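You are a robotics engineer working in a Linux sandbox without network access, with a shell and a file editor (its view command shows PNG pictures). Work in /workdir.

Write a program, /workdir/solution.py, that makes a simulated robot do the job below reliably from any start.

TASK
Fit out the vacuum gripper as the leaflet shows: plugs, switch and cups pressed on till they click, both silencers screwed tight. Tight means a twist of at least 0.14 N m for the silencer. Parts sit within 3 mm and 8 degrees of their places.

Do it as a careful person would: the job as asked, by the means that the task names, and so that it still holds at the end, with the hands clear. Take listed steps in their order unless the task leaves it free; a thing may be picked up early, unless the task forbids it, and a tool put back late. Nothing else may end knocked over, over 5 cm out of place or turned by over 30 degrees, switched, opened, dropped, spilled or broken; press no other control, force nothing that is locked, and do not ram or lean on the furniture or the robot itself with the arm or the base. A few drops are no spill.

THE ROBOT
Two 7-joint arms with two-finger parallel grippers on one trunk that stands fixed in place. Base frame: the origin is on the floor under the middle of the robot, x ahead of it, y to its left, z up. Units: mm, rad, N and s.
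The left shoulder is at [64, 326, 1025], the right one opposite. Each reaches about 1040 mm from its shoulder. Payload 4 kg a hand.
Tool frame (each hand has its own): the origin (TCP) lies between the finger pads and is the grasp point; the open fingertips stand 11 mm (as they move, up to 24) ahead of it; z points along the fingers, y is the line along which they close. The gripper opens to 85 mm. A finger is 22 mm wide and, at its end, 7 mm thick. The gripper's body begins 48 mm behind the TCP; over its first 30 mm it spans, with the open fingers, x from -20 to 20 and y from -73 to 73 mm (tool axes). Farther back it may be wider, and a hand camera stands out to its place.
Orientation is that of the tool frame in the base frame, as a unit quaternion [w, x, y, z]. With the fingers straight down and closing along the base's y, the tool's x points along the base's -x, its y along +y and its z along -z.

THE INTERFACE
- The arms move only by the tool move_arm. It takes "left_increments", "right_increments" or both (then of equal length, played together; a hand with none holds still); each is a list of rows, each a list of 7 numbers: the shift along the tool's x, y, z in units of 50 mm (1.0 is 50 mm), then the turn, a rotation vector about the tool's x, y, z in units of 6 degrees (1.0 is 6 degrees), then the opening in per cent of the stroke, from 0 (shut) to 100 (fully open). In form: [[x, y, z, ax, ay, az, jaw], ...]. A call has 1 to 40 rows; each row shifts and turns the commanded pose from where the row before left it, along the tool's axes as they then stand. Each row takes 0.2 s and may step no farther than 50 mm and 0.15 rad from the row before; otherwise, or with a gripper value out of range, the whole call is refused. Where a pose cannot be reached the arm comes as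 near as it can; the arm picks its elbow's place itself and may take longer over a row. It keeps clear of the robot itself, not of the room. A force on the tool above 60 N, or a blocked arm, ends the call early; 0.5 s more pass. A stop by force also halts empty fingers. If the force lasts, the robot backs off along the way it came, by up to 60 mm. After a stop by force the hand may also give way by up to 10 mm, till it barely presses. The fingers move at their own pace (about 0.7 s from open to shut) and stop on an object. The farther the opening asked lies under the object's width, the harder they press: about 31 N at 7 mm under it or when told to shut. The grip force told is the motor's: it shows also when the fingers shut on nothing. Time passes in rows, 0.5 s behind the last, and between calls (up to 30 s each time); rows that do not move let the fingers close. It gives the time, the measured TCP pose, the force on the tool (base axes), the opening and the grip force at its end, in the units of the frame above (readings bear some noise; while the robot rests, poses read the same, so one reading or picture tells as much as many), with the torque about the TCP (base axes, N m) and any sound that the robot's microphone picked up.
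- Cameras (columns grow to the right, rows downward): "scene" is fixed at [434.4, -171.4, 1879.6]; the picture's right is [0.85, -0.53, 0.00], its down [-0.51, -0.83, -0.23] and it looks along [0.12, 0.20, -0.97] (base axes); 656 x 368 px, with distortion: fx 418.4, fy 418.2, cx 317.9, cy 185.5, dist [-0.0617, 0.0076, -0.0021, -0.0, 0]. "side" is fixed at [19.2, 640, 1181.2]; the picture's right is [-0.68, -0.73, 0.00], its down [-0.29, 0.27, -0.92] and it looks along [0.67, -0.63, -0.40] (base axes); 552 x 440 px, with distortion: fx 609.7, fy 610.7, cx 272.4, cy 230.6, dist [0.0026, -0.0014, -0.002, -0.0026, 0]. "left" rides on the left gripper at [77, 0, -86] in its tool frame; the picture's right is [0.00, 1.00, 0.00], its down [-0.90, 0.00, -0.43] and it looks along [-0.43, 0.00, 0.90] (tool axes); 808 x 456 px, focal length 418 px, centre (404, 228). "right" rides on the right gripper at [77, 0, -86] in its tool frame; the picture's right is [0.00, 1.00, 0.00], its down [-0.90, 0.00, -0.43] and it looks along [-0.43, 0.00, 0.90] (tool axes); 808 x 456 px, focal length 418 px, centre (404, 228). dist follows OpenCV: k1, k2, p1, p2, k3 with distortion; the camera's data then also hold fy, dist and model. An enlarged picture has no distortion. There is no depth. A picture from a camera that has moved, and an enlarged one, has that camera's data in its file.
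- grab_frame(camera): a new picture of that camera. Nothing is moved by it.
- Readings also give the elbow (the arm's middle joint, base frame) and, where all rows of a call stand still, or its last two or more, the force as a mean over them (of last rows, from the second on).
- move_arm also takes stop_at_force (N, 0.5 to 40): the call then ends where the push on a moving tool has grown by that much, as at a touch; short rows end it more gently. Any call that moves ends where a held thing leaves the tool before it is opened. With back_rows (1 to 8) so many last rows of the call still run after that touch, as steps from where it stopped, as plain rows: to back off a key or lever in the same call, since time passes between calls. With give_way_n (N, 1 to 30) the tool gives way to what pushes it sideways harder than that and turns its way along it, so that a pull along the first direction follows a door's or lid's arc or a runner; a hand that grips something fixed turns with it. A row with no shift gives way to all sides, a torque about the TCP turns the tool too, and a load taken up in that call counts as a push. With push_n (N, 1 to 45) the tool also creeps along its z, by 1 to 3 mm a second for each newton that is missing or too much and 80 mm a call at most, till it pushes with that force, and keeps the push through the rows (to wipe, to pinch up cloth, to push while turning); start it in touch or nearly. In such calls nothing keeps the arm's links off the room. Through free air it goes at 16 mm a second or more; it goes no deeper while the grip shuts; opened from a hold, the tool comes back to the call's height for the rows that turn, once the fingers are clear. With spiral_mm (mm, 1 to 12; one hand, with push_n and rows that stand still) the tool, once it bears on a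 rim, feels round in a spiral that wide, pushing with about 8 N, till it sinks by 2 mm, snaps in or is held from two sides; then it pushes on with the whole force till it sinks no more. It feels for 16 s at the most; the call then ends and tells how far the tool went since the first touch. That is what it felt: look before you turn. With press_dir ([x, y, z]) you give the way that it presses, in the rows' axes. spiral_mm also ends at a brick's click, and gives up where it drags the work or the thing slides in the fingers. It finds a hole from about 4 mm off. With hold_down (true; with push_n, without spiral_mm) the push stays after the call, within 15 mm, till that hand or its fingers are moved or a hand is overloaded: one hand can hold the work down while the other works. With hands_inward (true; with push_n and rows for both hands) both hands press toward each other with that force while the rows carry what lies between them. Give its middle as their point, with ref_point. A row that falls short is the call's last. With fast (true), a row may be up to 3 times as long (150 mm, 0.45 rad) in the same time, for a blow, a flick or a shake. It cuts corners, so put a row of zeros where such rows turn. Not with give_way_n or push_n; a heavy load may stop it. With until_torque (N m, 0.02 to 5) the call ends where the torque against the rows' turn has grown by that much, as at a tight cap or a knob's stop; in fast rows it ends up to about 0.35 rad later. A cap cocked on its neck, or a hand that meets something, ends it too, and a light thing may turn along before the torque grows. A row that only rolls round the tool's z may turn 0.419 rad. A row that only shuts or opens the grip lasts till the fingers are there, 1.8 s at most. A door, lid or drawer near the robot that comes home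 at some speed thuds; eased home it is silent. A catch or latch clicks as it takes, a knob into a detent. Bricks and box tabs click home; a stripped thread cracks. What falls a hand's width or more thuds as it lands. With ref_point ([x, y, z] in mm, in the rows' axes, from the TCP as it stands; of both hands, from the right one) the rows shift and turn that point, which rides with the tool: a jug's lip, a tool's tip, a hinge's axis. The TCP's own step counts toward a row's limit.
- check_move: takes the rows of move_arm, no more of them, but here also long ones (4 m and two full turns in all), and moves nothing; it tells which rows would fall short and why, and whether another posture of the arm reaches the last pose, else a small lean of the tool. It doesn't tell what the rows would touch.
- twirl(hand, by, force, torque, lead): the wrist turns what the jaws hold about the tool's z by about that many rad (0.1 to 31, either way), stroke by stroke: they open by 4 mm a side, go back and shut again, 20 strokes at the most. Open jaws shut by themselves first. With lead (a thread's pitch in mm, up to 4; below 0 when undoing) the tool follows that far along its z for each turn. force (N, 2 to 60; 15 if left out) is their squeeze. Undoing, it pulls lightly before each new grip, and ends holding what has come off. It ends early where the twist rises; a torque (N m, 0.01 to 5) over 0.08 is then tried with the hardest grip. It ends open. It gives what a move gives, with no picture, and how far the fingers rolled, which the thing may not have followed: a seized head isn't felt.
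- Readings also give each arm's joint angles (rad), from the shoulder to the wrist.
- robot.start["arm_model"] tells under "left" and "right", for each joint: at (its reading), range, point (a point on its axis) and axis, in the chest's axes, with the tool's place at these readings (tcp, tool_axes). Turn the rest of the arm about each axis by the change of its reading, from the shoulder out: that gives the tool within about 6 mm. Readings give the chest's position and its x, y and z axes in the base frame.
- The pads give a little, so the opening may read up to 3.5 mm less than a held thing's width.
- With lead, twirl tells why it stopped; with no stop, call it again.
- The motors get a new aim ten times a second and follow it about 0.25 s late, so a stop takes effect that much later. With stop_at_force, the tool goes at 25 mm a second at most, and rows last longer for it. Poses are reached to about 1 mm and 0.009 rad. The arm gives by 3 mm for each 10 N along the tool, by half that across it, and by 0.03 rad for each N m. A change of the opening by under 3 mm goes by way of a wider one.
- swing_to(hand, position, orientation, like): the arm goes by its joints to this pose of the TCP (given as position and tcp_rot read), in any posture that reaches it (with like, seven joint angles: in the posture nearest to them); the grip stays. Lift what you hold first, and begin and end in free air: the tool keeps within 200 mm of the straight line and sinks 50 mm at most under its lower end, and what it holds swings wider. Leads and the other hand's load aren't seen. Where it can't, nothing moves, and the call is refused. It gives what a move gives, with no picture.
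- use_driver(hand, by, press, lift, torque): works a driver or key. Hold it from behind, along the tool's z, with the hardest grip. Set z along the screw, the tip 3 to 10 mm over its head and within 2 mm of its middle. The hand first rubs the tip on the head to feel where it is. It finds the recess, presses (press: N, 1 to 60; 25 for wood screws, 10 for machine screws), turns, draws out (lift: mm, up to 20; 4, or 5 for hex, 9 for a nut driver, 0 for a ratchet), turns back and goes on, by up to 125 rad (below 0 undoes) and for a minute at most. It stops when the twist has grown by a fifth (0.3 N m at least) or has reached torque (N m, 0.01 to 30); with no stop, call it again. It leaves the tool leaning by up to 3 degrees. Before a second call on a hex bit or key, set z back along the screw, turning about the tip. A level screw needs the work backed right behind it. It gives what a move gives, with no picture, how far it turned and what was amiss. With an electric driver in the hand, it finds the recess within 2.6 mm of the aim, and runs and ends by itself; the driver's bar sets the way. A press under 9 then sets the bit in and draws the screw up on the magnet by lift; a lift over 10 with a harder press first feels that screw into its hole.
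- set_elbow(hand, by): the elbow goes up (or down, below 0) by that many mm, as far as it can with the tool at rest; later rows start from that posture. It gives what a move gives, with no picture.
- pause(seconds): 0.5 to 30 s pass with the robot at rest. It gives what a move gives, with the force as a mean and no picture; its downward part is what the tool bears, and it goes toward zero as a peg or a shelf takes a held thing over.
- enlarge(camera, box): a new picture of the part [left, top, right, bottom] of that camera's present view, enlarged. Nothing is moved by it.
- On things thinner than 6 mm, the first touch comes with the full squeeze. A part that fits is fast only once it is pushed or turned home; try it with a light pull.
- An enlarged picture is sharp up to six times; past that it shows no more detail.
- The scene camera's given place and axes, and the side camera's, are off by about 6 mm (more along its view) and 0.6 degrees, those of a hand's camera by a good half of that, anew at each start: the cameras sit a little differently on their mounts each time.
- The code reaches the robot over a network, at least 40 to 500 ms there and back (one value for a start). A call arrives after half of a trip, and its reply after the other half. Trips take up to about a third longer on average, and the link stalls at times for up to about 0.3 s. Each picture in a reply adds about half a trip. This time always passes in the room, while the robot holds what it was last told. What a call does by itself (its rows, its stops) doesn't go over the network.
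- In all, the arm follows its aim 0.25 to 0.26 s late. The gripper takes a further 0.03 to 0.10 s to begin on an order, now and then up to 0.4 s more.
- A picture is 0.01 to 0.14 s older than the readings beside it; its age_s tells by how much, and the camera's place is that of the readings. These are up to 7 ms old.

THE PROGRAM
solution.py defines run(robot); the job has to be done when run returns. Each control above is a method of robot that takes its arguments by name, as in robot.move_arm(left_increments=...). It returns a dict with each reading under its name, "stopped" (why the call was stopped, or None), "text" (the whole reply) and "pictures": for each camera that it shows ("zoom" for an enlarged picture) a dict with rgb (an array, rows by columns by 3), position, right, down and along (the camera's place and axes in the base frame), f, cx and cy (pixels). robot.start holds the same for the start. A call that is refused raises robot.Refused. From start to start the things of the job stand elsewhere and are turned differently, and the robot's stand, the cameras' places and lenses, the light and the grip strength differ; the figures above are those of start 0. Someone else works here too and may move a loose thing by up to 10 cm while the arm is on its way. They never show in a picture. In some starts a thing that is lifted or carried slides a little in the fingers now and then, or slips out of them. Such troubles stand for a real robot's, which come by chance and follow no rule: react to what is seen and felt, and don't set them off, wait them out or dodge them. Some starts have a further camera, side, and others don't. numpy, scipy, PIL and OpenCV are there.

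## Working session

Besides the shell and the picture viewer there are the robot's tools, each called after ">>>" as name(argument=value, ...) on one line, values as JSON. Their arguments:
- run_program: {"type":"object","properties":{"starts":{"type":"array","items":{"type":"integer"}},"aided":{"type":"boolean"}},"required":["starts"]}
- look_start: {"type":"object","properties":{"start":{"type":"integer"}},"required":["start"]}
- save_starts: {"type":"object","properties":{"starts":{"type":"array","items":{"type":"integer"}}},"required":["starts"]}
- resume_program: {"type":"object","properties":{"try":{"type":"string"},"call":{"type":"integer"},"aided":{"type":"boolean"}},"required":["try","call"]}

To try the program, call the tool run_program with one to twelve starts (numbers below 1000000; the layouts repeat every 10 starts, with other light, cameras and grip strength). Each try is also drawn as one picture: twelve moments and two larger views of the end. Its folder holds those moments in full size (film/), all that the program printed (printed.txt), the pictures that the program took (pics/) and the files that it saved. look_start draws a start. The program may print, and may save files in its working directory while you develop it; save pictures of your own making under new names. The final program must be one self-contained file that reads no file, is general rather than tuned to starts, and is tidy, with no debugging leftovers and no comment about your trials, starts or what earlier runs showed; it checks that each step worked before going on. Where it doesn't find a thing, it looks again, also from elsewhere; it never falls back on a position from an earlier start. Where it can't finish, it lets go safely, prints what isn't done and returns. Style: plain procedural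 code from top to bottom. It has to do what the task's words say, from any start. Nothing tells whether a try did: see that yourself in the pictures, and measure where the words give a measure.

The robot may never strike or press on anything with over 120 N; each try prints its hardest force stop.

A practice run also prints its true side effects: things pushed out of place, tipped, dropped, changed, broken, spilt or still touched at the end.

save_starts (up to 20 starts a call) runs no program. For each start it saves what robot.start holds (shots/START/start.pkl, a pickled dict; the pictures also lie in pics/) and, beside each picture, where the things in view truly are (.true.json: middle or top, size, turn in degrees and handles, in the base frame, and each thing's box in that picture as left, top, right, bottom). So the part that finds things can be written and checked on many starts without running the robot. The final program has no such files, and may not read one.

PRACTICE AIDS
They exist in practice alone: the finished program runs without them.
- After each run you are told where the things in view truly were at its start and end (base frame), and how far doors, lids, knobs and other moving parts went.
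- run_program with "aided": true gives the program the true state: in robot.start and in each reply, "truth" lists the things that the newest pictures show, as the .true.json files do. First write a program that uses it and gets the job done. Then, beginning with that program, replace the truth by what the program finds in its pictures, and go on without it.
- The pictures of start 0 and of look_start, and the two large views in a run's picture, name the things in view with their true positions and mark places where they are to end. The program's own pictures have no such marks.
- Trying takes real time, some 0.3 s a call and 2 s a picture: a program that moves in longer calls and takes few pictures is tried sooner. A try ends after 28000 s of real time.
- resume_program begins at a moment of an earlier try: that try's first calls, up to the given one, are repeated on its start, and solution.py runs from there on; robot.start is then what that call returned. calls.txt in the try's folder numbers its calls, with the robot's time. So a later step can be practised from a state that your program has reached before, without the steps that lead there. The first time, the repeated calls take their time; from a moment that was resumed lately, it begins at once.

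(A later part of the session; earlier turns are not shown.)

```bash
cd /workdir; cat src/a_data.py src/b_geom.py src/c_robot.py
```

```text
"""Fit out the vacuum gripper as its leaflet shows.

Places are given in the cell frame. Its origin is the middle of the gripper body's top face,
x runs to the right along the body, y away from its lettered side and z up. The program finds
this frame in its pictures. Units: mm, rad, N.
"""
import itertools

import cv2
import numpy as np
from scipy.spatial.transform import Rotation

UP = np.array([0.0, 0.0, 1.0])
TABLE = -50.0
PLATE_HEIGHT = 790.0
TABLE_AREA = (-405, 620, -239, 330)

# The room's fixed furniture: x, y and z limits, and the radius of its upright edges.
FURNITURE = [
    (-405, 1200, -239, 470, -90, TABLE - 0.9, 0),
    (-1200, 1200, 460, 560, -90, 900, 0),
    (-1200, -438, -232, 470, 50, 103, 0),
    (-640, -482, -155, -30, 100, 185, 0),
    (-1000, -490, 130, 470, 100, 700, 0),
    (342, 850, -700, -115, 140, 180, 32),
]

# Round features of the body: x, y, radius, height, radius of the bore's mouth, colour.
BOSSES = [(x, y, 6, 42, 2.4, "steel") for x in (-100, 100) for y in (-52, 52)] + [
    (-104, 0, 10.5, 16, 0, "steel"), (104, 0, 10.5, 16, 0, "steel"),
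    (-45, 48, 11.5, 26, 0, "brass"), (15, 48, 11.5, 26, 0, "brass"),
    (50, -50, 10.5, 14, 0, "black"), (-45, -2, 10.5, 14, 0, "black"),
    (-23, -46, 9.5, 12, 0, "black"), (-1, -46, 9.5, 12, 0, "black"),
]

# The parts; heights count from a part's foot. grips: where the fingers can hold it (from and to which height, round which
# one, and how wide it is there); only the first serves to seat it. press: the most force for that. A turned part has
# sections (a colour and pairs of height and radius) and marks (colour, height and radius of a round spot on one of its ends).
PARTS = {
    "plug": dict(colour="red", grips=[(12, 30, 21, 15.8), (12, 30, 16, 15.8)], press=24, clicks=True, marks=[],
                 sections=[("red", (0, 4.3), (1, 5), (12, 5)), ("red", (12, 8), (29.3, 8), (30, 7.4))]),
    "switch": dict(colour="green", grips=[(12, 36, 27, 28), (12, 36, 19, 28)], press=30, clicks=True),
    "pin": dict(colour="steel", grips=[(14, 38, 29, 11.9), (0, 38, 15, 11.9)], press=8, clicks=False, marks=[("steel", 46, 1.7)],
                sections=[("steel", (0, 5.3), (0.8, 6), (38, 6)), ("steel", (38, 6), (46, 1.7))]),
    "cartridge": dict(colour="orange", grips=[(22, 46, 37, 14.1), (0, 46, 18, 14.1)], press=10, clicks=False, marks=[],
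                      sections=[("orange", (0, 6.3), (0.8, 7), (46, 7)), ("white", (46, 5), (52, 5))]),
    "silencer": dict(colour="black", grips=[(16, 44, 35, 28.9), (0, 44, 14, 28.9)], press=5, hover=34, clicks=False, marks=[],
                     sections=[("black", (0, 15), (12, 15)), ("white", (12, 14.2), (37.5, 14.2)),
                               ("black", (37.5, 14.3), (43, 14.3), (44, 13.4))]),
    "sleeve": dict(colour="black", grips=[(4, 30, 21, 21.6), (0, 30, 13, 21.6)], press=6, clicks=False,
                   marks=[("black", 30, 6.7), ("black", 0, 6.7)],
                   sections=[("black", (0, 10), (0.6, 10.5), (29.4, 10.5), (30, 10))]),
    "cup": dict(colour="blue", grips=[(20, 41, 32, 37.2), (0, 16, 4, 21.6)], press=30, clicks=True, marks=[("blue", 25, 2.9)],
                sections=[("brass", (0, 10.8), (16, 10.8)), ("blue", (16, 12.5), (20.5, 16.6), (25.5, 12.5)),
                          ("blue", (25.5, 12.5), (33.5, 19.6), (34, 19.6))]),
}

# Hues in degrees, with their spread, in the plane of log(red / green) and log(blue / green).
HUES = {"red": (0, 15), "orange": (-43, 12), "brass": (-68, 12), "green": (-155, 25), "blue": (130, 25)}

# The silencers' thread: its pitch and length. They are turned till the twist is TIGHT, or has long been FIRM (N m).
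PITCH, THREAD = 1.5, 4.5
TIGHT, FIRM = 0.32, 0.19

# Between places, all that the hand carries keeps above this height.
CRUISE = 85.0

# The merit from which a find counts as sure.
SURE = 0.57

# The leaflet's steps in order: the part, where its foot belongs, and the height at which it meets its seat.
STEPS = (
    [("plug", (50, -50, 2), 14), ("plug", (-45, -2, 2), 14), ("switch", (-12, -46, 1.5), 13.5)]
    + [("pin", (x, 0, 0), 16) for x in (-104, 104)]
    + [("cartridge", (x, 48, 0), 26) for x in (-45, 15)]
    + [("silencer", (x, 48, 18.5), 26) for x in (-45, 15)]
    + [("sleeve", (x, y, 0), 42) for y in (52, -52) for x in (-100, 100)]
    + [("cup", (x, y, 30), 42) for y in (52, -52) for x in (-100, 100)]
)

# Rounds of places for the hand camera, each with the point of the table that it looks at.
VIEWPOINTS = [
    [((-260, -170, 340), (-275, -100)), ((-240, 110, 340), (-250, 40)), ((20, 130, 340), (20, 50)),
     ((290, 110, 340), (330, 20)), ((260, -150, 340), (275, -90)), ((0, -190, 340), (0, -110))],
    [((170, -170, 220), (400, -150)), ((420, 40, 260), (440, -100)), ((400, 120, 300), (450, 150)), ((150, 130, 260), (150, 150)),
     ((-120, 130, 260), (-140, 150)), ((-290, -20, 270), (-330, 0)), ((-150, -150, 240), (-170, -140))],
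]

# The two loose storage plates: x, y and radius of their collars.
NESTS = {
    "left nest": [(-30, 29, 12), (-30, -21, 12), (30, 29, 11), (30, -21, 11)],
    "right nest": [(-30, 29, 10), (30, 29, 10), (-11, -21, 10), (11, -21, 8)],
}
NEST_TOP = TABLE + 6

# Where the leaflet and the plates are looked for: round which point, how far from it, and at which turns (degrees).
STANDS = {"leaflet": ((-30, 230), 150, range(-36, 37, 2)),
          "left nest": ((-235, -39), 110, range(-44, 45, 4)), "right nest": ((235, -39), 110, range(-44, 45, 4))}

# The arm: upper arm, forearm, wrist to TCP; and the hand camera in the tool frame.
UPPER_ARM, FOREARM, WRIST = 420.8, 314.4, 309.5
CAMERA_AT = np.array([77.0, 0.0, -86.0])
CAMERA_AXES = np.array([[0, 1, 0], [-0.9028, 0, -0.4301], [-0.4301, 0, 0.9028]]).T
HANDS = ("left", "right")

# What the program knows at run time.
STATE = {}


# ---------------------------------------------------------------- geometry

def rot(vector):
    return cv2.Rodrigues(np.asarray(vector, float))[0]


def rot_x(angle):
    return rot([angle, 0, 0])


def rot_y(angle):
    return rot([0, angle, 0])


def rot_z(angle):
    return rot([0, 0, angle])


def rotvec(R):
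    return Rotation.from_matrix(R).as_rotvec()


def unit(vector):
    return vector / max(np.linalg.norm(vector), 1e-9)


def tool_axes(yaw, lean):
    """Fingers down, camera side toward yaw, the fingers leaning toward the camera side."""
    return rot_z(yaw) @ np.diag([1.0, -1.0, -1.0]) @ rot_y(lean)


def lathe(profile, x=0.0, y=0.0):
    """Points of a turned shape, from (height, radius) pairs."""
    a = np.linspace(0, 2 * np.pi, 40, endpoint=False)
    return np.vstack([np.c_[x + r * np.cos(a), y + r * np.sin(a), np.full(40, z)] for z, r in profile])


def corners(x0, x1, y0, y1, z0, z1):
    return np.array(list(itertools.product((x0, x1), (y0, y1), (z0, z1))), float)


def piece(points, colour, order_at=None):
    """A convex piece of a shape. Pieces hide each other by the distance of order_at."""
    return dict(points=points, colour=colour, order_at=points.mean(0) if order_at is None else np.array(order_at))


def block(x0, x1, y0, y1, z0, z1, radius=0.0):
    """A solid for clearance checks. Its rows: the middle, three of axes, half sizes, the radius of its upright edges."""
    low, high = np.array([x0, y0, z0], float), np.array([x1, y1, z1], float)
    return np.vstack([(low + high) / 2, np.eye(3), (high - low) / 2 - [radius, radius, 0], np.full(3, radius)])


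def column(x, y, radius, z0, z1):
    return block(x - radius, x + radius, y - radius, y + radius, z0, z1, radius)


def placed(solids, p, R):
    return [np.vstack([p + R @ solid[0], R @ solid[1:4], solid[4:]]) for solid in solids]


def distances(points, solids):
    """From each solid to each point; below 0 the point lies inside."""
    d = np.abs((points - solids[:, :1]) @ solids[:, 1:4]) - solids[:, 4:5]
    x, y, z = d[..., 0], d[..., 1], d[..., 2]
    across = np.sqrt(np.maximum(x, 0) ** 2 + np.maximum(y, 0) ** 2) + np.minimum(np.maximum(x, y), 0) - solids[:, 5, :1]
    return np.sqrt(np.maximum(across, 0) ** 2 + np.maximum(z, 0) ** 2) + np.minimum(np.maximum(across, z), 0)


def gap(balls, solids):
    """Least distance between balls (rows of x, y, z, radius) and solids; below 0 they overlap."""
    return float((distances(balls[:, :3], np.asarray(solids)) - balls[:, 3]).min()) if len(solids) and len(balls) else 99.0


def body_model():
    shape = [piece(corners(-124, 124, -74, 74, -0.1, 0), "steel", (0, 0, -900))]
    solids = [block(-124, 124, -74, 74, -21, 0), block(-100, 100, -60, 60, TABLE, -20)]
    for x, y, r, h, bore, colour in BOSSES:
        chamfer = 1.5 if bore else 0.5
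        shape.append(piece(lathe([(0, r), (h - chamfer, r), (h, r - chamfer)], x, y), colour))
        if bore:
            shape.append(piece(lathe([(h, bore)], x, y), "black"))
        solids.append(column(x, y, r, 0, h))
    return dict(shape=shape, solids=solids)


def nest_model(collars):
    shape, solids = [piece(corners(-57, 57, -54.5, 54.5, 5.9, 6), "steel", (0, 0, -900))], [block(-57, 57, -54.5, 54.5, 0, 6)]
    for x, y, r in collars:
        shape += [piece(lathe([(6, r), (18, r)], x, y), "steel"), piece(lathe([(18, r - 4.5)], x, y), "steel")]
        solids.append(column(x, y, r, 6, 18))
    return dict(shape=shape, solids=solids)


def leaflet_model():
    """An A3 board that leans back on a base plate; its origin is the middle of its front edge."""
    foot, lean = np.array([0, 0, 4.0]), rot_x(-np.pi / 6)
    return dict(shape=[piece(corners(-210, 210, 0, 0.1, 0, 297) @ lean.T + foot, "white")],
                solids=placed([block(-212, 212, -2, 8, -4, 300)], foot, lean) + [block(-212, 212, 0, 160, 0, 6)])


def turned_model(sections, marks):
    shape, solids = [], []
    for colour, *profile in sections:
        low, high = profile[0][0], profile[-1][0]
        shape.append(piece(lathe(profile), colour, (0, 0, (low + high) / 2)))
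        solids.append(column(0, 0, max(r for _, r in profile), low, high))
    for colour, z, r in marks:
        shape.append(piece(lathe([(z, r)]), colour, (0, 0, high + 1 if z else -1)))
    return dict(shape=shape, solids=solids)


def switch_model():
    """A box with rounded edges, a thick and a thin stem below, and a display with lettering on top."""
    rounding = np.array([1.5 * unit(np.array(d, float)) for d in itertools.product((-1, 0, 1), repeat=3)])
    box = (corners(-19.5, 19.5, -12.5, 12.5, 13.5, 34.5)[:, None] + rounding).reshape(-1, 3)
    shape = [piece(box, "green", (0, 0, 18)), piece(corners(-15, 15, -8.5, 8.5, 36, 36), "black", (0, 0, 54)),
             piece(corners(-4.3, 12.2, -3.3, 3.3, 36, 36), "letters", (0, 0, 54.1)),
             piece(lathe([(0, 4.3), (0.7, 5), (12, 5)], -11), "brass", (-0.1, 0, 6)),
             piece(lathe([(0, 2), (0.7, 2.6), (12, 2.6)], 11), "steel", (0.1, 0, 6))]
    return dict(shape=shape, solids=[block(-21, 21, -14, 14, 12, 36), column(-11, 0, 5, 0, 12), column(11, 0, 2.6, 0, 12)])


def all_models():
    models = {name: nest_model(collars) for name, collars in NESTS.items()}
    models.update(body=body_model(), leaflet=leaflet_model())
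    for kind, part in PARTS.items():
        models[kind] = switch_model() if kind == "switch" else turned_model(part["sections"], part["marks"])
    for model in models.values():
        model["points"] = np.vstack([part["points"] for part in model["shape"]])
        model["middle"] = (model["points"].min(0) + model["points"].max(0)) / 2
    return models


MODELS = all_models()


# ---------------------------------------------------------------- the hand's shape

def fingertip(opening):
    """How far the fingertips stand ahead of the TCP."""
    return -33 + np.sqrt(57.5 ** 2 - (opening / 2 - 5.5) ** 2)


def finger_pieces(opening):
    """Convex pieces of both fingers with their links, in the tool frame."""
    pad, tip = opening / 2, fingertip(opening)
    y, z = pad + 7.7, tip - 44.5
    pieces = [
        corners(-11, 11, pad, pad + 7.7, tip - 38, tip),
        np.vstack([corners(-7.5, 7.5, pad + 2, pad + 11, tip - 20, tip - 2),
                   corners(-13.5, 13.5, pad + 1, pad + 15, z - 5, z + 9)]),
        corners(-13.5, 13.5, pad + 1, y + 25, z - 13, z + 6),
        np.vstack([corners(-20, 20, y - 7, y + 7, z - 7, z + 7), corners(-20, 20, 6, 20, -85, -70)]),
        np.vstack([corners(-13.5, 13.5, y + 11, y + 25, z - 13, z + 1),
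                   corners(-13.5, 13.5, 50, 63 + 0.13 * opening, -92, -66)]),
    ]
    return pieces + [points * [1, -1, 1] for points in pieces]


def hand_balls(opening):
    """The hand up to the wrist as balls in the tool frame; all but the fingers with some margin."""
    pad, tip = opening / 2, fingertip(opening)
    y, z = pad + 7.7, tip - 44.5
    balls = [(x, pad + d, tip - k, 0) for x in (-11, -5.5, 0, 5.5, 11) for d in (0, 7.7) for k in (0, 6, 13, 21, 29, 37)]
    balls += [(x, pad + 8 + 0.1 * k, tip - k, 4) for x in (-4, 4) for k in range(6, 38, 6)]
    balls += [(x, y + d, z - 0.3 * d, 8.5) for x in (-7, 7) for d in (0, 9, 18)]
    for t in np.linspace(0, 1, 5):
        balls += [(x, y + t * (13 - y), z + t * (-77 - z), 8.5) for x in (-13, 13)]
        balls += [(x, (1 - t) * (y + 18) + t * (57 + 0.13 * opening), z - 6 + t * (-77 - z), 9) for x in (-7, 7)]
    balls += [(x, -y, z, r) for x, y, z, r in balls]
    balls += [(x, y, -60, 15) for x in (-5, 5) for y in (-12, 0, 12)]
    balls += [(0, y, -85, 25) for y in (-40, -20, 0, 20, 40)]
    balls += [(-42, y, z, 16) for y in (-8, 8) for z in (-86, -100, -112)]
    balls += [(x, y, z, 20) for x, z in ((78, -89), (85, -101), (58, -112)) for y in (-10, 10)]
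    balls += [(60, y, -145, 30) for y in (-28, 0, 28)]
    balls += [(0, 0, z, 53) for z in range(-125, -290, -30)] + [(0, 0, -WRIST, 72)]
    return np.array(balls, float)


def moved_balls(balls, p, R):
    return np.c_[balls[:, :3] @ R.T + p, balls[:, 3]]


# ---------------------------------------------------------------- readings and moves

def call(control, **arguments):
    reply = getattr(STATE["robot"], control)(**arguments)
    STATE["readings"].update(reply)
    if reply.get("heard"):
        STATE["sounds"].append(str(reply["heard"]))
    return reply


def reading(hand, name):
    return STATE["readings"][hand + "_" + name]


def tool_pose(hand):
    """The measured TCP and tool axes in the cell frame."""
    origin, axes = STATE["frame"][hand]
    w, x, y, z = reading(hand, "tcp_rot")
    return axes.T @ (reading(hand, "position") - origin), axes.T @ Rotation.from_quat([x, y, z, w]).as_matrix()


def row(hand, shift=(0, 0, 0), turn=(0, 0, 0)):
    jaw = float(np.clip(STATE["jaw"][hand] / 0.85, 0, 100))
    return [float(s) / 50 for s in shift] + [float(np.degrees(t)) / 6 for t in turn] + [jaw]


def play(hand, rows, **options):
    """Play rows. True if the hand got through them all."""
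    for first in range(0, len(rows), 40):
        reply = call("move_arm", **{hand + "_increments": rows[first:first + 40]}, **options)
        if reply["stopped"] or any("out of reach" in key for key in reply):
            STATE["aim"][hand] = tool_pose(hand)
            return False
    return True


def rows_to(hand, p, R, step=30.0):
    """The rows for a straight line from the hand's aim to a new one, in whole tenths of a millimetre."""
    start, start_axes = at, axes = STATE["aim"][hand]
    whole_turn, rows = rotvec(start_axes.T @ R), []
    count = int(max(1, np.ceil(np.linalg.norm(p - start) / step), np.ceil(np.linalg.norm(whole_turn) / 0.14)))
    for share in np.arange(1, count + 1) / count:
        shift = np.round((start + share * (p - start) - at) @ axes, 1)
        turn = np.round(rotvec(axes.T @ start_axes @ rot(share * whole_turn)), 3)
        rows.append(row(hand, shift, turn))
        at, axes = at + axes @ shift, axes @ rot(turn)
    STATE["aim"][hand] = (at, axes)
    return rows


def move(hand, p, R=None, step=30.0, **options):
    """Move in a straight line. True if nothing stopped the hand."""
    return play(hand, rows_to(hand, p, STATE["aim"][hand][1] if R is None else R, step) + [row(hand)], **options)


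def nudge(hand, shift, **options):
    return move(hand, STATE["aim"][hand][0] + shift, **options)


def follow(hand, poses, **options):
    return all(move(hand, p, R, **options) for p, R in poses)


def settle(hand, p, R, within=0.4):
    """Correct the aim till the measured pose is the wanted one."""
    for share in (0.8, 0.6, 0.5):
        (at, axes), (aim, aim_axes) = tool_pose(hand), STATE["aim"][hand]
        miss = p - at
        if np.linalg.norm(miss * [1, 1, 0.4]) < within and np.linalg.norm(rotvec(R @ axes.T)) < 0.012:
            break
        move(hand, aim + share * miss, rot(share * rotvec(R @ axes.T)) @ aim_axes, step=12)
    STATE["aim"][hand] = (np.array(p, float), R)


def force(hand):
    """The force on the tool in the cell frame."""
    return STATE["frame"][hand][1].T @ reading(hand, "ft_force")


def holding(hand):
    return STATE["held"] is not None and abs(reading(hand, "opening") - STATE["held"]["width"]) < 6


def set_jaw(hand, opening):
    STATE["jaw"][hand] = opening
    play(hand, [row(hand)])
    return reading(hand, "opening")


def swing(hand, p, R):
    """Go to a pose by the joints, elbow up; where the robot refuses that, by rows along the same way. True if it got there."""
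    origin, axes = STATE["frame"][hand]
    x, y, z, w = Rotation.from_matrix(axes @ R).as_quat()
    side = 1 if hand == "right" else -1
    q = joints(hand, p, R)
    like = [side * q[0], q[1], 0, q[2], -side * q[3], q[4], -side * q[5]]
    try:
        reply = call("swing_to", hand=hand, position=(origin + axes @ p).tolist(),
                     orientation=[float(w), float(x), float(y), float(z)], like=[float(a) for a in like])
        through = not reply["stopped"]
    except STATE["robot"].Refused:
        start = joints(hand, *tool_pose(hand))
        stops = [arm_places(hand, start + t * (q - start))[1:] for t in np.linspace(0, 1, 2 + int(np.abs(q - start).max() / 0.12))]
        through = play(hand, [line for stop in stops[1:-1] + [(p, R)] for line in rows_to(hand, *stop, 35)] + [row(hand)])
    arrived = through and np.linalg.norm(tool_pose(hand)[0] - p) < 6
    STATE["aim"][hand] = (np.array(p, float), R) if arrived else tool_pose(hand)
    return arrived


# ---------------------------------------------------------------- reach and clearance

def shoulder(hand):
    return np.array([60.0, 330.0 if hand == "left" else -330.0, 1025.0])


def shoulder_in_cell(hand):
    origin, axes = STATE["frame"][hand]
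    return axes.T @ (shoulder(hand) - origin)


def joints(hand, p, R):
    """Angles of the elbow-up posture: bearing, shoulder, elbow and the wrist's three."""
    origin, axes = STATE["frame"][hand]
    wrist = origin + axes @ (p - WRIST * R[:, 2]) - shoulder(hand)
    span = np.linalg.norm(wrist)
    elbow = np.arccos(np.clip((span ** 2 - UPPER_ARM ** 2 - FOREARM ** 2) / (2 * UPPER_ARM * FOREARM), -1, 1))
    bearing = np.arctan2(wrist[1], wrist[0])
    lift = np.arccos(wrist[2] / span) - np.arctan2(FOREARM * np.sin(elbow), UPPER_ARM + FOREARM * np.cos(elbow))
    M = (rot_z(bearing) @ rot_y(lift + elbow)).T @ axes @ R
    sign = 1 if M[0, 2] >= 0 else -1
    return np.array([bearing, lift, elbow, np.arctan2(sign * M[1, 2], sign * M[0, 2]),
                     sign * np.arccos(np.clip(M[2, 2], -1, 1)), np.arctan2(-sign * M[2, 1], sign * M[2, 0])])


def arm_places(hand, q):
    """The elbow, the TCP and the tool axes at these angles, in the cell frame."""
    origin, axes = STATE["frame"][hand]
    upper = axes.T @ rot_z(q[0]) @ rot_y(q[1])
    fore = upper @ rot_y(q[2])
    R = fore @ rot_z(q[3]) @ rot_y(q[4]) @ rot_z(q[5] + np.pi)
    elbow = shoulder_in_cell(hand) + UPPER_ARM * upper[:, 2]
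    return elbow, elbow + FOREARM * fore[:, 2] + WRIST * R[:, 2], R


def strain(hand, p, R):
    """How awkward a pose is for the arm; infinite where it is out of reach. Plans keep a margin that a loaded hand may use."""
    q, margin = joints(hand, p, R), 0 if STATE["held"] else 0.07
    if not (0.16 + 2 * margin < q[2] < 2.37 - margin and (np.abs(q[[0, 4, 5]]) < np.array([2.67, 1.99, 2.92]) - margin).all()):
        return np.inf
    stretched = 4 * max(0, 0.6 - q[2])
    cramped = 4 * max(0, 0.15 - q[1]) + 4 * max(0, 0.3 - abs(q[4]))
    return stretched + cramped + 0.25 * abs(q[5]) + 0.3 * abs(q[3])


def least_room():
    """The least room for the hand. Plans keep a margin, since a part never sits in the fingers quite as planned."""
    return 0.5 if STATE["held"] else 1.4


def clearance(hand, p, R, balls, solids):
    """Least distance of the hand (balls in the tool frame) and the forearm from the solids, as far as it matters."""
    elbow = arm_places(hand, joints(hand, p, R))[0]
    wrist = p - WRIST * R[:, 2]
    balls = np.vstack([moved_balls(balls, p, R), [(*(wrist + t * (elbow - wrist)), 70) for t in (0.25, 0.5, 0.75, 1)]])
    front = np.linalg.norm(balls[:, :3] - p, axis=1) < 45
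    away = distances(p[None], solids)[:, 0]
    return min(gap(balls[front], solids[away < 75]), gap(balls[~front], solids[(away < 150) | (solids[:, 4].max(1) > 70)]))


def solids_of(things):
    return [solid for thing in things for solid in placed(MODELS[thing["kind"]]["solids"], thing["p"], thing["R"])]


def obstacles(*without):
    others = [thing for thing in STATE["things"] if not any(thing is other for other in (*without, STATE["held"]))]
    return np.array([block(*limits) for limits in FURNITURE] + MODELS["body"]["solids"] + solids_of(others))


def load_balls(kind, hold, spare=0.0):
    """A held part as balls in the tool frame."""
    points = MODELS[kind]["points"][::5] @ hold[1].T + hold[0]
    return np.c_[points, np.full(len(points), spare)]


def travel(hand, p, R):
    """Swing to a pose, by way of higher stops where the direct way is not clear."""
    other, held = HANDS[hand == "left"], STATE["held"]
    if np.linalg.norm(arm_places(hand, joints(hand, p, R))[1] - p) > 1 or STATE["busy"] == other and not park(other):
        return False
    STATE["busy"] = hand
    balls, solids = hand_balls(reading(hand, "opening")), obstacles()
    if held:
        balls = np.vstack([balls, load_balls(held["kind"], held["hold"])])

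    def room(q):
        return clearance(hand, *arm_places(hand, q)[1:], balls, solids)

    for _ in range(2):
        start, goal = joints(hand, *tool_pose(hand)), joints(hand, p, R)
        wanted = min(20, 0.8 * room(start), 0.8 * room(goal))
        if np.abs(goal - start).max() < 0.12:
            return move(hand, p, R)
        routes = []
        for first, second in ((0, 0), (0.15, 0), (0, 0.15), (0.15, 0.15), (0.3, 0.3), (0.5, 0.5)):
            stops = [q - [0, a, 0, 0, 0, 0] for q, a in ((start, first), (goal, second)) if a] + [goal]
            least = min(room(a + t * (b - a)) for a, b in zip([start] + stops, stops) for t in np.linspace(0, 1, 17))
            routes.append((min(least, wanted), stops))
            if least >= wanted:
                break
        least, stops = max(routes, key=lambda route: route[0])
        if least > min(wanted, 3) - 1e-6 and all(swing(hand, *arm_places(hand, q)[1:]) for q in stops):
            return True
        if held and not holding(hand):
            return False
        swing(hand, *arm_places(hand, joints(hand, *tool_pose(hand)) - [0, 0.2, 0, 0, 0, 0])[1:])
    return False


def rest_pose(hand):
    """High up near the shoulder, turned a little away from the other arm."""
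    origin, axes = STATE["frame"][hand]
    bearing = 0.45 if hand == "left" else -0.45
    p = shoulder(hand) + rot_z(bearing) @ [400, 0, 110]
    return axes.T @ (p - origin), axes.T @ tool_axes(bearing, 0.1)


def park(hand):
    STATE["busy"] = None
    parked = travel(hand, *rest_pose(hand))
    STATE["busy"] = None
    return parked
```

```bash
cd /workdir; cat src/d_vision.py src/e_find.py
```

```text
# ---------------------------------------------------------------- pictures

def make_view(picture, hand=None):
    """A picture with its camera's place. soft holds its blurred square root, in steps of 1 / 4000."""
    rgb, f = picture["rgb"], picture["f"]
    centre = np.array([picture["cx"], picture["cy"]]) - 0.5
    if picture.get("dist") is not None:
        K = np.array([[f, 0, centre[0]], [0, f, centre[1]], [0, 0, 1]])
        rgb = cv2.undistort(rgb, K * [[1], [1], [1]] + np.diag([0, picture["fy"] - f, 0]), np.array(picture["dist"]), None, K)
    u, _, vt = np.linalg.svd(np.stack([picture["right"], picture["down"], picture["along"]], 1))
    view = dict(hand=hand, given=(np.array(picture["position"], float), u @ vt), f=f, centre=centre, fields={},
                soft=cv2.GaussianBlur((4000 * np.sqrt(rgb.astype(np.float32))).astype(np.uint16), (0, 0), 0.8),
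                cover=np.full(rgb.shape[:2], -999, np.int16))
    view["c"], view["C"] = view["given"]
    if hand:
        place_camera(view, STATE["frame"][hand], STATE["mount"][hand])
        p, R = tool_pose(hand)
        for points in finger_pieces(reading(hand, "opening")):
            paint(view, view["cover"], points @ R.T + p, 999)
        view["cover"] = cv2.dilate(view["cover"], np.ones((5, 5)))
    return view


def place_camera(view, frame, mount):
    """Set the camera's place c and axes C in the cell frame, allowing for how it sits on its mount."""
    (origin, axes), (position, given) = frame, view["given"]
    view["c"] = axes.T @ (position + given @ mount[:3] - origin)
    view["C"] = axes.T @ given @ rot(mount[3:] / 1000)


def project(view, points):
    d = (points - view["c"]).reshape(-1, 3) @ view["C"]
    return (d[:, :2] * (view["f"] / np.maximum(d[:, 2:], 1)) + view["centre"]).reshape(points.shape[:-1] + (2,))


def on_plane(view, pixels, z):
    rays = np.c_[(pixels - view["centre"]) / view["f"], np.ones(len(pixels))] @ view["C"].T
    return view["c"] + rays * (z - view["c"][2]) / np.minimum(rays[:, 2:], -1e-3)


def paint(view, image, points, value):
    points = points[(points - view["c"]) @ view["C"][:, 2] > 3]
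    if len(points) > 2:
        cv2.fillConvexPoly(image, cv2.convexHull(np.clip(project(view, points), -2e4, 2e4).round().astype(np.int32)), value)


def behind(view, solids):
    """The view, knowing that these solids hide what lies below them. Its cover holds their heights."""
    slabs = []
    for solid in solids:
        middle, axes, half, radius = solid[0], solid[1:4], solid[4], solid[5, 0]
        rim = (corners(-half[0], half[0], -half[1], half[1], 0, 0)[::2, None] + lathe([(0, radius)])[::5]).reshape(-1, 3)
        levels = np.linspace(-half[2], half[2], int(min(2 + half[2] / 4, 25)))
        slabs += [np.vstack([rim + low * UP, rim + high * UP]) @ axes.T + middle for low, high in zip(levels, levels[1:])]
    cover = np.full_like(view["cover"], -999)
    for points in sorted(slabs, key=lambda points: points[:, 2].max()):
        paint(view, cover, points, round(points[:, 2].max()))
    return dict(view, cover=np.maximum(view["cover"], cv2.dilate(cover, np.ones((5, 5)))))


def shrunk(view, times):
    """The view with fewer pixels, for rough searches."""
    def smaller(image, way):
        return cv2.resize(image, None, fx=1 / times, fy=1 / times, interpolation=way)

    return dict(view, f=view["f"] / times, centre=(view["centre"] + 0.5) / times - 0.5, fields={},
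                soft=cv2.GaussianBlur(smaller(view["soft"], cv2.INTER_AREA), (0, 0), 0.6),
                cover=smaller(view["cover"], cv2.INTER_NEAREST))


def look_up(image, pixels, outside=0.0):
    """The image's values at an array of places."""
    flat = pixels.reshape(-1, pixels.shape[-2], 2).astype(np.float32)
    values = cv2.remap(image, flat, None, cv2.INTER_LINEAR, borderMode=cv2.BORDER_CONSTANT, borderValue=(outside,) * 4)
    return values.reshape(pixels.shape[:-1] + image.shape[2:])


def take_view(hand, target=None, width=0):
    """A picture from the hand; with a target, enlarged to about that width (mm) round it."""
    if target is None:
        call("pause", seconds=0.5)
        return make_view(call("grab_frame", camera=hand)["pictures"][hand], hand)
    p, R = tool_pose(hand)
    d = (target - p - R @ CAMERA_AT) @ R @ CAMERA_AXES
    size = np.array([808, 456])
    half = size / 2 * np.clip(418 * width / d[2] / 456, 1 / 3, 1)
    middle = np.clip(d[:2] / d[2] * 418 + size / 2, half, size - half)
    box = [int(round(b)) for b in (*(middle - half), *(middle + half))]
    return make_view(call("enlarge", camera=hand, box=box)["pictures"]["zoom"], hand)


def draw_shape(view, shape, p, R):
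    """The shape's pieces as they cover each other in this view.

    Gives an image of piece numbers (-1 where there is none), its top left corner in the view,
    and the pieces from back to front, each with the points and pixels of its rim.
    """
    c = R.T @ (view["c"] - p)
    rims = []
    for index in np.argsort([-np.linalg.norm(part["order_at"] - c) for part in shape]):
        points = shape[index]["points"]
        pixels = np.clip(project(view, points @ R.T + p), -2e4, 2e4)
        hull = cv2.convexHull(pixels.astype(np.float32), returnPoints=False)[:, 0]
        rims.append((index, points[hull], pixels[hull]))
    every, size = np.vstack([rim[2] for rim in rims]), np.array(view["cover"].shape[::-1])
    low, high = np.clip(every.min(0) - 4, 0, size - 1).astype(int), np.clip(every.max(0) + 5, 1, size).astype(int)
    layers = np.full((high - low)[::-1], -1, np.int16)
    for index, _, pixels in rims:
        cv2.fillConvexPoly(layers, np.round((pixels - low) * 16).astype(np.int32), int(index), shift=4)
    return layers, low, rims


def whole_outline(view, shape, p, R, spacing=4.0):
    """Points of the shape that would show as edges in this view, and their normals in the picture."""
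    layers, low, rims = draw_shape(view, shape, p, R)
    rank_of, found = np.full(len(shape) + 1, -1), []
    for rank, (index, points, pixels) in enumerate(rims):
        rank_of[index] = rank
        if shape[index]["colour"] == "letters":
            continue
        sides = pixels - np.roll(pixels, 1, 0)
        lengths = np.linalg.norm(sides, axis=1) + 1e-9
        ends = np.cumsum(lengths)
        marks = np.arange(spacing / 2, ends[-1], max(spacing, ends[-1] / 300))
        k = np.searchsorted(ends, marks)
        back = ((ends[k] - marks) / lengths[k])[:, None]
        found.append((points[k] * (1 - back) + points[k - 1] * back, sides[k, ::-1] * [1, -1] / lengths[k, None], np.full(len(k), rank)))
    points, normals, ranks = (np.concatenate(values) for values in zip(*found))
    pixels = project(view, points @ R.T + p) - low
    outer, inner = (np.clip(np.round(pixels + s * normals).astype(int), 0, np.array(layers.shape[::-1]) - 1) for s in (2, -2))
    shown = (rank_of[layers[outer[:, 1], outer[:, 0]]] < ranks) & (rank_of[layers[inner[:, 1], inner[:, 0]]] <= ranks)
    return points[shown], normals[shown]


def outline(view, shape, p, R):
    """The part of the outline that is in sight."""
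    points, normals = whole_outline(view, shape, p, R)
    seen = in_sight(view, points @ R.T + p) if len(points) else []
    return points[seen], normals[seen]


def in_sight(view, points):
    """Which points lie in the picture, with nothing known in front of them."""
    pixels = project(view, points)
    return look_up(view["cover"], pixels, 999.0) < points[..., 2] + 1


def nearest_edges(view, pixels, normals, reach):
    """How far along each normal the best edge lies (pixels), and its strength."""
    steps = np.arange(-reach - 1, reach + 1.01, 0.5)
    line = cv2.remap(view["soft"], (pixels[:, None] + normals[:, None] * steps[:, None]).astype(np.float32), None,
                     cv2.INTER_LINEAR, borderMode=cv2.BORDER_REPLICATE) / 4000
    slope, steps = np.linalg.norm(line[:, 2:] - line[:, :-2], axis=2), steps[1:-1]
    peaks = np.zeros_like(slope)
    peaks[:, 1:-1] = slope[:, 1:-1] * (slope[:, 1:-1] >= np.maximum(slope[:, 2:], slope[:, :-2]))
    k = np.clip((np.sqrt(peaks) * np.exp(-0.5 * (steps / reach) ** 2)).argmax(1), 1, len(steps) - 2)
    i = np.arange(len(k))
    before, top, after = slope[i, k - 1], slope[i, k], slope[i, k + 1]
    return steps[k] + 0.5 * np.clip(0.5 * (before - after) / np.minimum(before - 2 * top + after, -1e-6), -0.5, 0.5), peaks[i, k]


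def fit_edges(shape, views, arrange, spread, reaches, x=None):
    """Fit a shape's outline to the edges in the views.

    arrange(x) gives the shape's pose for the unknowns x, and may move the cameras;
    spread is how far each unknown is expected to lie from 0. Gives x and the share of edges met.
    """
    spread = np.array(spread, float)
    x, met = np.zeros(len(spread)) if x is None else x, 0.0
    for reach in reaches:
        p, R = arrange(x)
        matches, trust, total = [], [], 0
        for view in views:
            points, normals = outline(view, shape, p, R)
            if len(points) > 5:
                pixels = project(view, points @ R.T + p)
                offset, strength = nearest_edges(view, pixels, normals, reach)
                good = strength > 0.12
                total += len(points)
                matches.append((view, points[good], normals[good], ((pixels * normals).sum(1) + offset)[good]))
                trust.append(np.full(good.sum(), 4 * min(1, 40 / len(points))))
        if not matches:
            break

        def misses(x):
            p, R = arrange(x)
            return np.concatenate([(project(view, points @ R.T + p) * normals).sum(1) - edge
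                                   for view, points, normals, edge in matches])

        miss = misses(x)
        slopes = np.array([misses(x + step) - miss for step in np.diag(spread) / 100]) * 100
        change = np.zeros(len(x))
        for _ in range(6):
            weighted = slopes * np.concatenate(trust) / (1 + ((miss + change @ slopes) / max(0.6, reach / 4)) ** 2)
            change = -np.linalg.solve(weighted @ slopes.T + np.eye(len(x)), weighted @ miss + x / spread)
        x = x + change * spread
        met = (np.abs(miss + change @ slopes) < 1.0).sum() / total
    arrange(x)
    return x, met


def packed(values):
    """Values from -1 to 1 as bytes, to save memory."""
    return np.round((values + 1) * 127).astype(np.uint8)


def unpacked(values):
    return values / np.float32(127) - 1


def edge_field(view):
    """Per pixel: the edge's direction as a doubled angle, scaled by how clear the edge is."""
    fields = view["fields"]
    if "edges" not in fields:
        gx, gy = (cv2.Sobel(view["soft"], cv2.CV_32F, *order, scale=0.125 / 4000) for order in ((1, 0), (0, 1)))
        xx, yy, xy = (gx * gx).sum(2), (gy * gy).sum(2), (gx * gy).sum(2)
        field = np.dstack([xx - yy, 2 * xy]) * (np.tanh(np.sqrt(xx + yy) / 0.2) / (xx + yy + 1e-6))[..., None]
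        fields["edges"] = packed(cv2.GaussianBlur(field, (0, 0), 0.7))
    return fields["edges"]


def ramp(values, zero, one):
    return np.clip((values - zero) / (one - zero), 0, 1)


def brightness(view):
    return (view["soft"] / np.float32(4000)) ** 2


def colour_field(view, colour):
    """Per pixel: how well it agrees with a colour, from 0 to 1."""
    fields = view["fields"]
    if colour not in fields:
        logs = np.log(brightness(view) + 8)
        red, blue, light = logs[..., 0] - logs[..., 1], logs[..., 2] - logs[..., 1], logs.mean(2)
        hue, vivid = np.degrees(np.arctan2(blue, red)), np.hypot(red, blue)
        dark = ramp(light - (np.percentile(light, 65) + 5.0) / 2, -0.45, -0.9)
        for name, (middle, spread) in HUES.items():
            fields[name] = packed(ramp(vivid, 0.18, 0.32) * ramp(np.abs((hue - middle + 180) % 360 - 180), spread + 10, spread))
        fields["black"] = packed(dark * ramp(vivid, 0.45, 0.3))
        fields["white"] = packed((1 - dark) * ramp(vivid, 0.35, 0.22))
        fields["steel"] = packed(ramp(light, 3.6, 4.1) * ramp(vivid, 0.4, 0.28))
        fields["letters"] = packed(1 - dark)
    return fields[colour]


def sweep(view, field, points, shifts):
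    """A field's values at the points, for each shift of them, and which are in sight."""
    a, b = ((points - view["c"]) @ view["C"]).astype(np.float32), (shifts @ view["C"]).astype(np.float32)
    scale = np.float32(view["f"]) / np.maximum(a[:, 2, None] + b[:, 2], 1)
    x, y = ((a[:, k, None] + b[:, k]) * scale + np.float32(view["centre"][k]) for k in (0, 1))
    cover = cv2.remap(view["cover"], x, y, cv2.INTER_NEAREST, borderMode=cv2.BORDER_CONSTANT, borderValue=999)
    return unpacked(cv2.remap(field, x, y, cv2.INTER_LINEAR)), cover < points[:, 2, None] + shifts[:, 2] + 1


def edge_scores(view, shape, p, R, shifts):
    """For each shift of the shape: how well edges follow its outline, and the share of it in sight."""
    points, normals = whole_outline(view, shape, p, R)
    if not len(points):
        return np.zeros(len(shifts)), np.zeros(len(shifts))
    return edges_along(view, points @ R.T + p, normals, shifts)


def edges_along(view, points, normals, shifts):
    """For each shift of these points: how well edges with these normals pass through them, and the share of them in sight."""
    some = np.linspace(0, len(points) - 1, min(len(points), 90)).astype(int)
    edges, seen = sweep(view, edge_field(view), points[some], shifts)
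    nx, ny = normals[some].T.astype(np.float32)
    along = (nx * nx - ny * ny) @ (edges[..., 0] * seen) + (2 * nx * ny) @ (edges[..., 1] * seen)
    return along / np.maximum(seen.sum(0), 1), seen.mean(0)


def colour_scores(view, shape, p, R, shifts):
    """For each shift of the shape: how well the picture agrees with its colours."""
    layers, low, _ = draw_shape(view, shape, p, R)
    agree, total = np.zeros(len(shifts)), np.full(len(shifts), 1e-6)
    for index, part in enumerate(shape):
        pixels = np.argwhere(layers == index)[:, ::-1] + low
        if len(pixels):
            points = on_plane(view, pixels[::1 + len(pixels) // 23], (R @ part["points"].mean(0) + p)[2])
            values, seen = sweep(view, colour_field(view, part["colour"]), points, shifts)
            agree += np.sqrt(len(pixels)) * (values * seen).mean(0)
            total += np.sqrt(len(pixels)) * seen.mean(0)
    return agree / total


def scores(kind, views, p, R, shifts=np.zeros((1, 3))):
    """How well a thing at this pose, for each shift, explains the views; and how many views' worth of it they show."""
    shape, total, sight = MODELS[kind]["shape"], np.zeros(len(shifts)), np.zeros(len(shifts))
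    for view in views:
        edges, seen = edge_scores(view, shape, p, R, shifts)
        if seen.any():
            total += seen * edges * (colour_scores(view, shape, p, R, shifts) if kind in PARTS else 1)
            sight += seen
    return total / np.maximum(sight, 0.5), sight


def square_grid(half, step):
    line = np.arange(-half, half + 1e-6, step)
    return np.array([(x, y, 0.0) for x in line for y in line])


# ---------------------------------------------------------------- finding the body

def spot_body(view):
    """Rough place and turn of the body in a view given in the base frame, from its brass and black bosses."""
    scale = view["f"] / (view["c"][2] - PLATE_HEIGHT)
    logs = np.log(cv2.GaussianBlur(brightness(view), (0, 0), 4 * scale) + 8)
    yellow = (logs[..., 0] + logs[..., 1]) / 2 - logs[..., 2] - np.abs(logs[..., 0] - logs[..., 1] - 0.15) / 2
    light = logs.mean(2)
    relief = yellow - cv2.GaussianBlur(yellow, (0, 0), 15 * scale)
    size = 2 * int(10 * scale) + 1
    rows, columns = np.nonzero((relief == cv2.dilate(relief, np.ones((size, size)))) & (relief > 0.05))
    order = np.argsort(-relief[rows, columns])[:40]
    brass, black = (np.array([(x, y, 0.67 * h) for x, y, _, h, _, c in BOSSES if c == colour]) for colour in ("brass", "black"))
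    bare = np.array([(x, y, 0) for x, y in ((-75, 20), (-72, -25), (-15, 20), (-5, -10), (25, -15), (24, -48),
                                            (60, 10), (60, 45), (-55, -50), (-15, 52))])
    turns = np.array([rot_z(a) for a in np.radians(np.arange(0, 360, 2))])
    best = (0.0, None, None)
    for seed in on_plane(view, np.c_[columns[order], rows[order]], PLATE_HEIGHT + brass[0, 2]):
        for at in seed + square_grid(4, 4):
            on_brass, on_black, on_bare = (project(view, (points - brass[0]) @ turns.transpose(0, 2, 1) + at)
                                           for points in (brass, black, bare))
            bare_yellow, bare_light = look_up(yellow, on_bare, np.nan), look_up(light, on_bare, np.nan)
            yellower = np.minimum(look_up(yellow, on_brass, np.nan) - np.median(bare_yellow, 1)[:, None], 0.5)
            darker = np.minimum(np.median(bare_light, 1)[:, None] - look_up(light, on_black, np.nan), 0.8)
            score = np.nan_to_num(2 * yellower.min(1) + darker.mean(1) + darker.min(1) - 4 * bare_yellow.std(1) - bare_light.std(1))
            k = score.argmax()
            if score[k] > best[0]:
                best = (score[k], at - turns[k] @ brass[0], turns[k])
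    return best


def set_frame(hand, origin, axes):
    STATE["frame"][hand] = (origin, axes)
    STATE["aim"][hand] = tool_pose(hand)


def body_guesses():
    """Rough frames of the body: from the scene camera, then from the hands as they turn round."""
    yield spot_body(make_view(STATE["robot"].start["pictures"]["scene"]))
    yield spot_body(make_view(call("grab_frame", camera="scene")["pictures"]["scene"]))
    for bearing, hand in itertools.product((0, 0.6, -0.6, 1.2), HANDS):
        bearing *= 1 if hand == "left" else -1
        set_frame(hand, np.zeros(3), np.eye(3))
        if swing(hand, shoulder(hand) + rot_z(bearing) @ [560, 0, 140], tool_axes(bearing, 0.55)):
            view = take_view(hand)
            swing(hand, *rest_pose(hand))
            yield spot_body(view)


def aim_camera(hands, target, eye, heading=None):
    """Bring a hand camera near to eye, looking at target. Gives the hand, or None.

    heading is the wanted turn of the picture about the line of sight, from the arm's easiest.
    """
    solids, balls, options = obstacles(), hand_balls(85), []
    for hand in hands:
        outward = unit((target - shoulder_in_cell(hand)) * [1, 1, 0])
        for back, roll in itertools.product(range(-120, 281, 40), np.radians(np.arange(-120, 121, 15))):
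            at = eye - back * outward
            along = unit(target - at)
            right = unit(np.cross(along, rot_z(roll) @ outward))
            R = np.stack([right, np.cross(along, right), along], 1) @ CAMERA_AXES.T
            p = at - R @ CAMERA_AT
            cost = strain(hand, p, R) + abs(back) / 40 + (hand != STATE["busy"]) * 1.5
            cost += 3 * abs(right[1]) if heading is None else 2 * abs(roll - heading)
            options.append((cost, hand, p, R))
    tries = 0
    for cost, hand, p, R in sorted(options, key=lambda option: option[0]):
        if np.isinf(cost) or tries == 3:
            break
        if clearance(hand, p, R, balls, solids) > 25:
            tries += 1
            if travel(hand, p, R):
                return hand
    return None


def fit_frame(hand, views, reaches):
    """Fit the body's frame, and how the camera sits on this hand, to that hand's views. True if they agree."""
    origin, axes = STATE["frame"][hand]

    def frame(x):
        return np.r_[origin[:2] + x[:2], PLATE_HEIGHT + x[2]], axes @ rot_z(x[3] / 1000)

    def arrange(x):
        for view in views:
            place_camera(view, frame(x), x[4:])
        return np.zeros(3), np.eye(3)

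    x = np.r_[0, 0, origin[2] - PLATE_HEIGHT, 0, STATE["mount"][hand]]
    x, met = fit_edges(MODELS["body"]["shape"], views, arrange, [5, 5, 0.7, 20, 3, 3, 3, 5, 5, 5], reaches, x)
    if met > 0.5:
        STATE["mount"][hand] = x[4:]
        set_frame(hand, *frame(x))
    for view in views:
        place_camera(view, STATE["frame"][hand], STATE["mount"][hand])
    return met > 0.5


def calibrate(hand):
    """Look at the body from several sides, and fit this hand's frame to it. Gives the views."""
    views = []
    for heading, eye in ((0, (0, -30, 270)), (0.8, (150, -60, 230)), (-0.8, (-150, -60, 230)), (-1.5, (0, -90, 200))):
        if not aim_camera([hand], np.zeros(3), np.array(eye, float), heading):
            continue
        views.append(take_view(hand))
        if len(views) == 1:
            (origin, axes), shifts = STATE["frame"][hand], square_grid(30, 1.5)
            trials = [(edge_scores(views[0], MODELS["body"]["shape"], np.zeros(3), R, shifts)[0], R) for R in map(rot_z, np.radians(np.arange(-6, 7)))]
            score, R = max(trials, key=lambda trial: trial[0].max())
            set_frame(hand, origin + axes @ shifts[score.argmax()], axes @ R)
        if not fit_frame(hand, views, (6, 4, 3, 2) if len(views) == 1 else (14, 10, 7, 5, 3, 2, 2)):
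            return []
    return views if len(views) > 1 else []


def find_body():
    """Settle the cell frame for each hand that can work there. Gives the views taken."""
    for score, origin, axes in body_guesses():
        if score < 1.2:
            continue
        views, STATE["hands"] = [], []
        for hand in HANDS:
            set_frame(hand, origin, axes)
        for hand in sorted(HANDS, key=lambda hand: np.linalg.norm(shoulder_in_cell(hand))):
            if STATE["hands"]:
                if np.linalg.norm(shoulder_in_cell(hand)) > 940:
                    break
                set_frame(hand, *STATE["frame"][STATE["hands"][0]])
            taken = calibrate(hand) or calibrate(hand)
            if not taken:
                break
            views += taken
            STATE["hands"].append(hand)
        if views:
            return views
        if STATE["busy"]:
            park(STATE["busy"])
    return []
```

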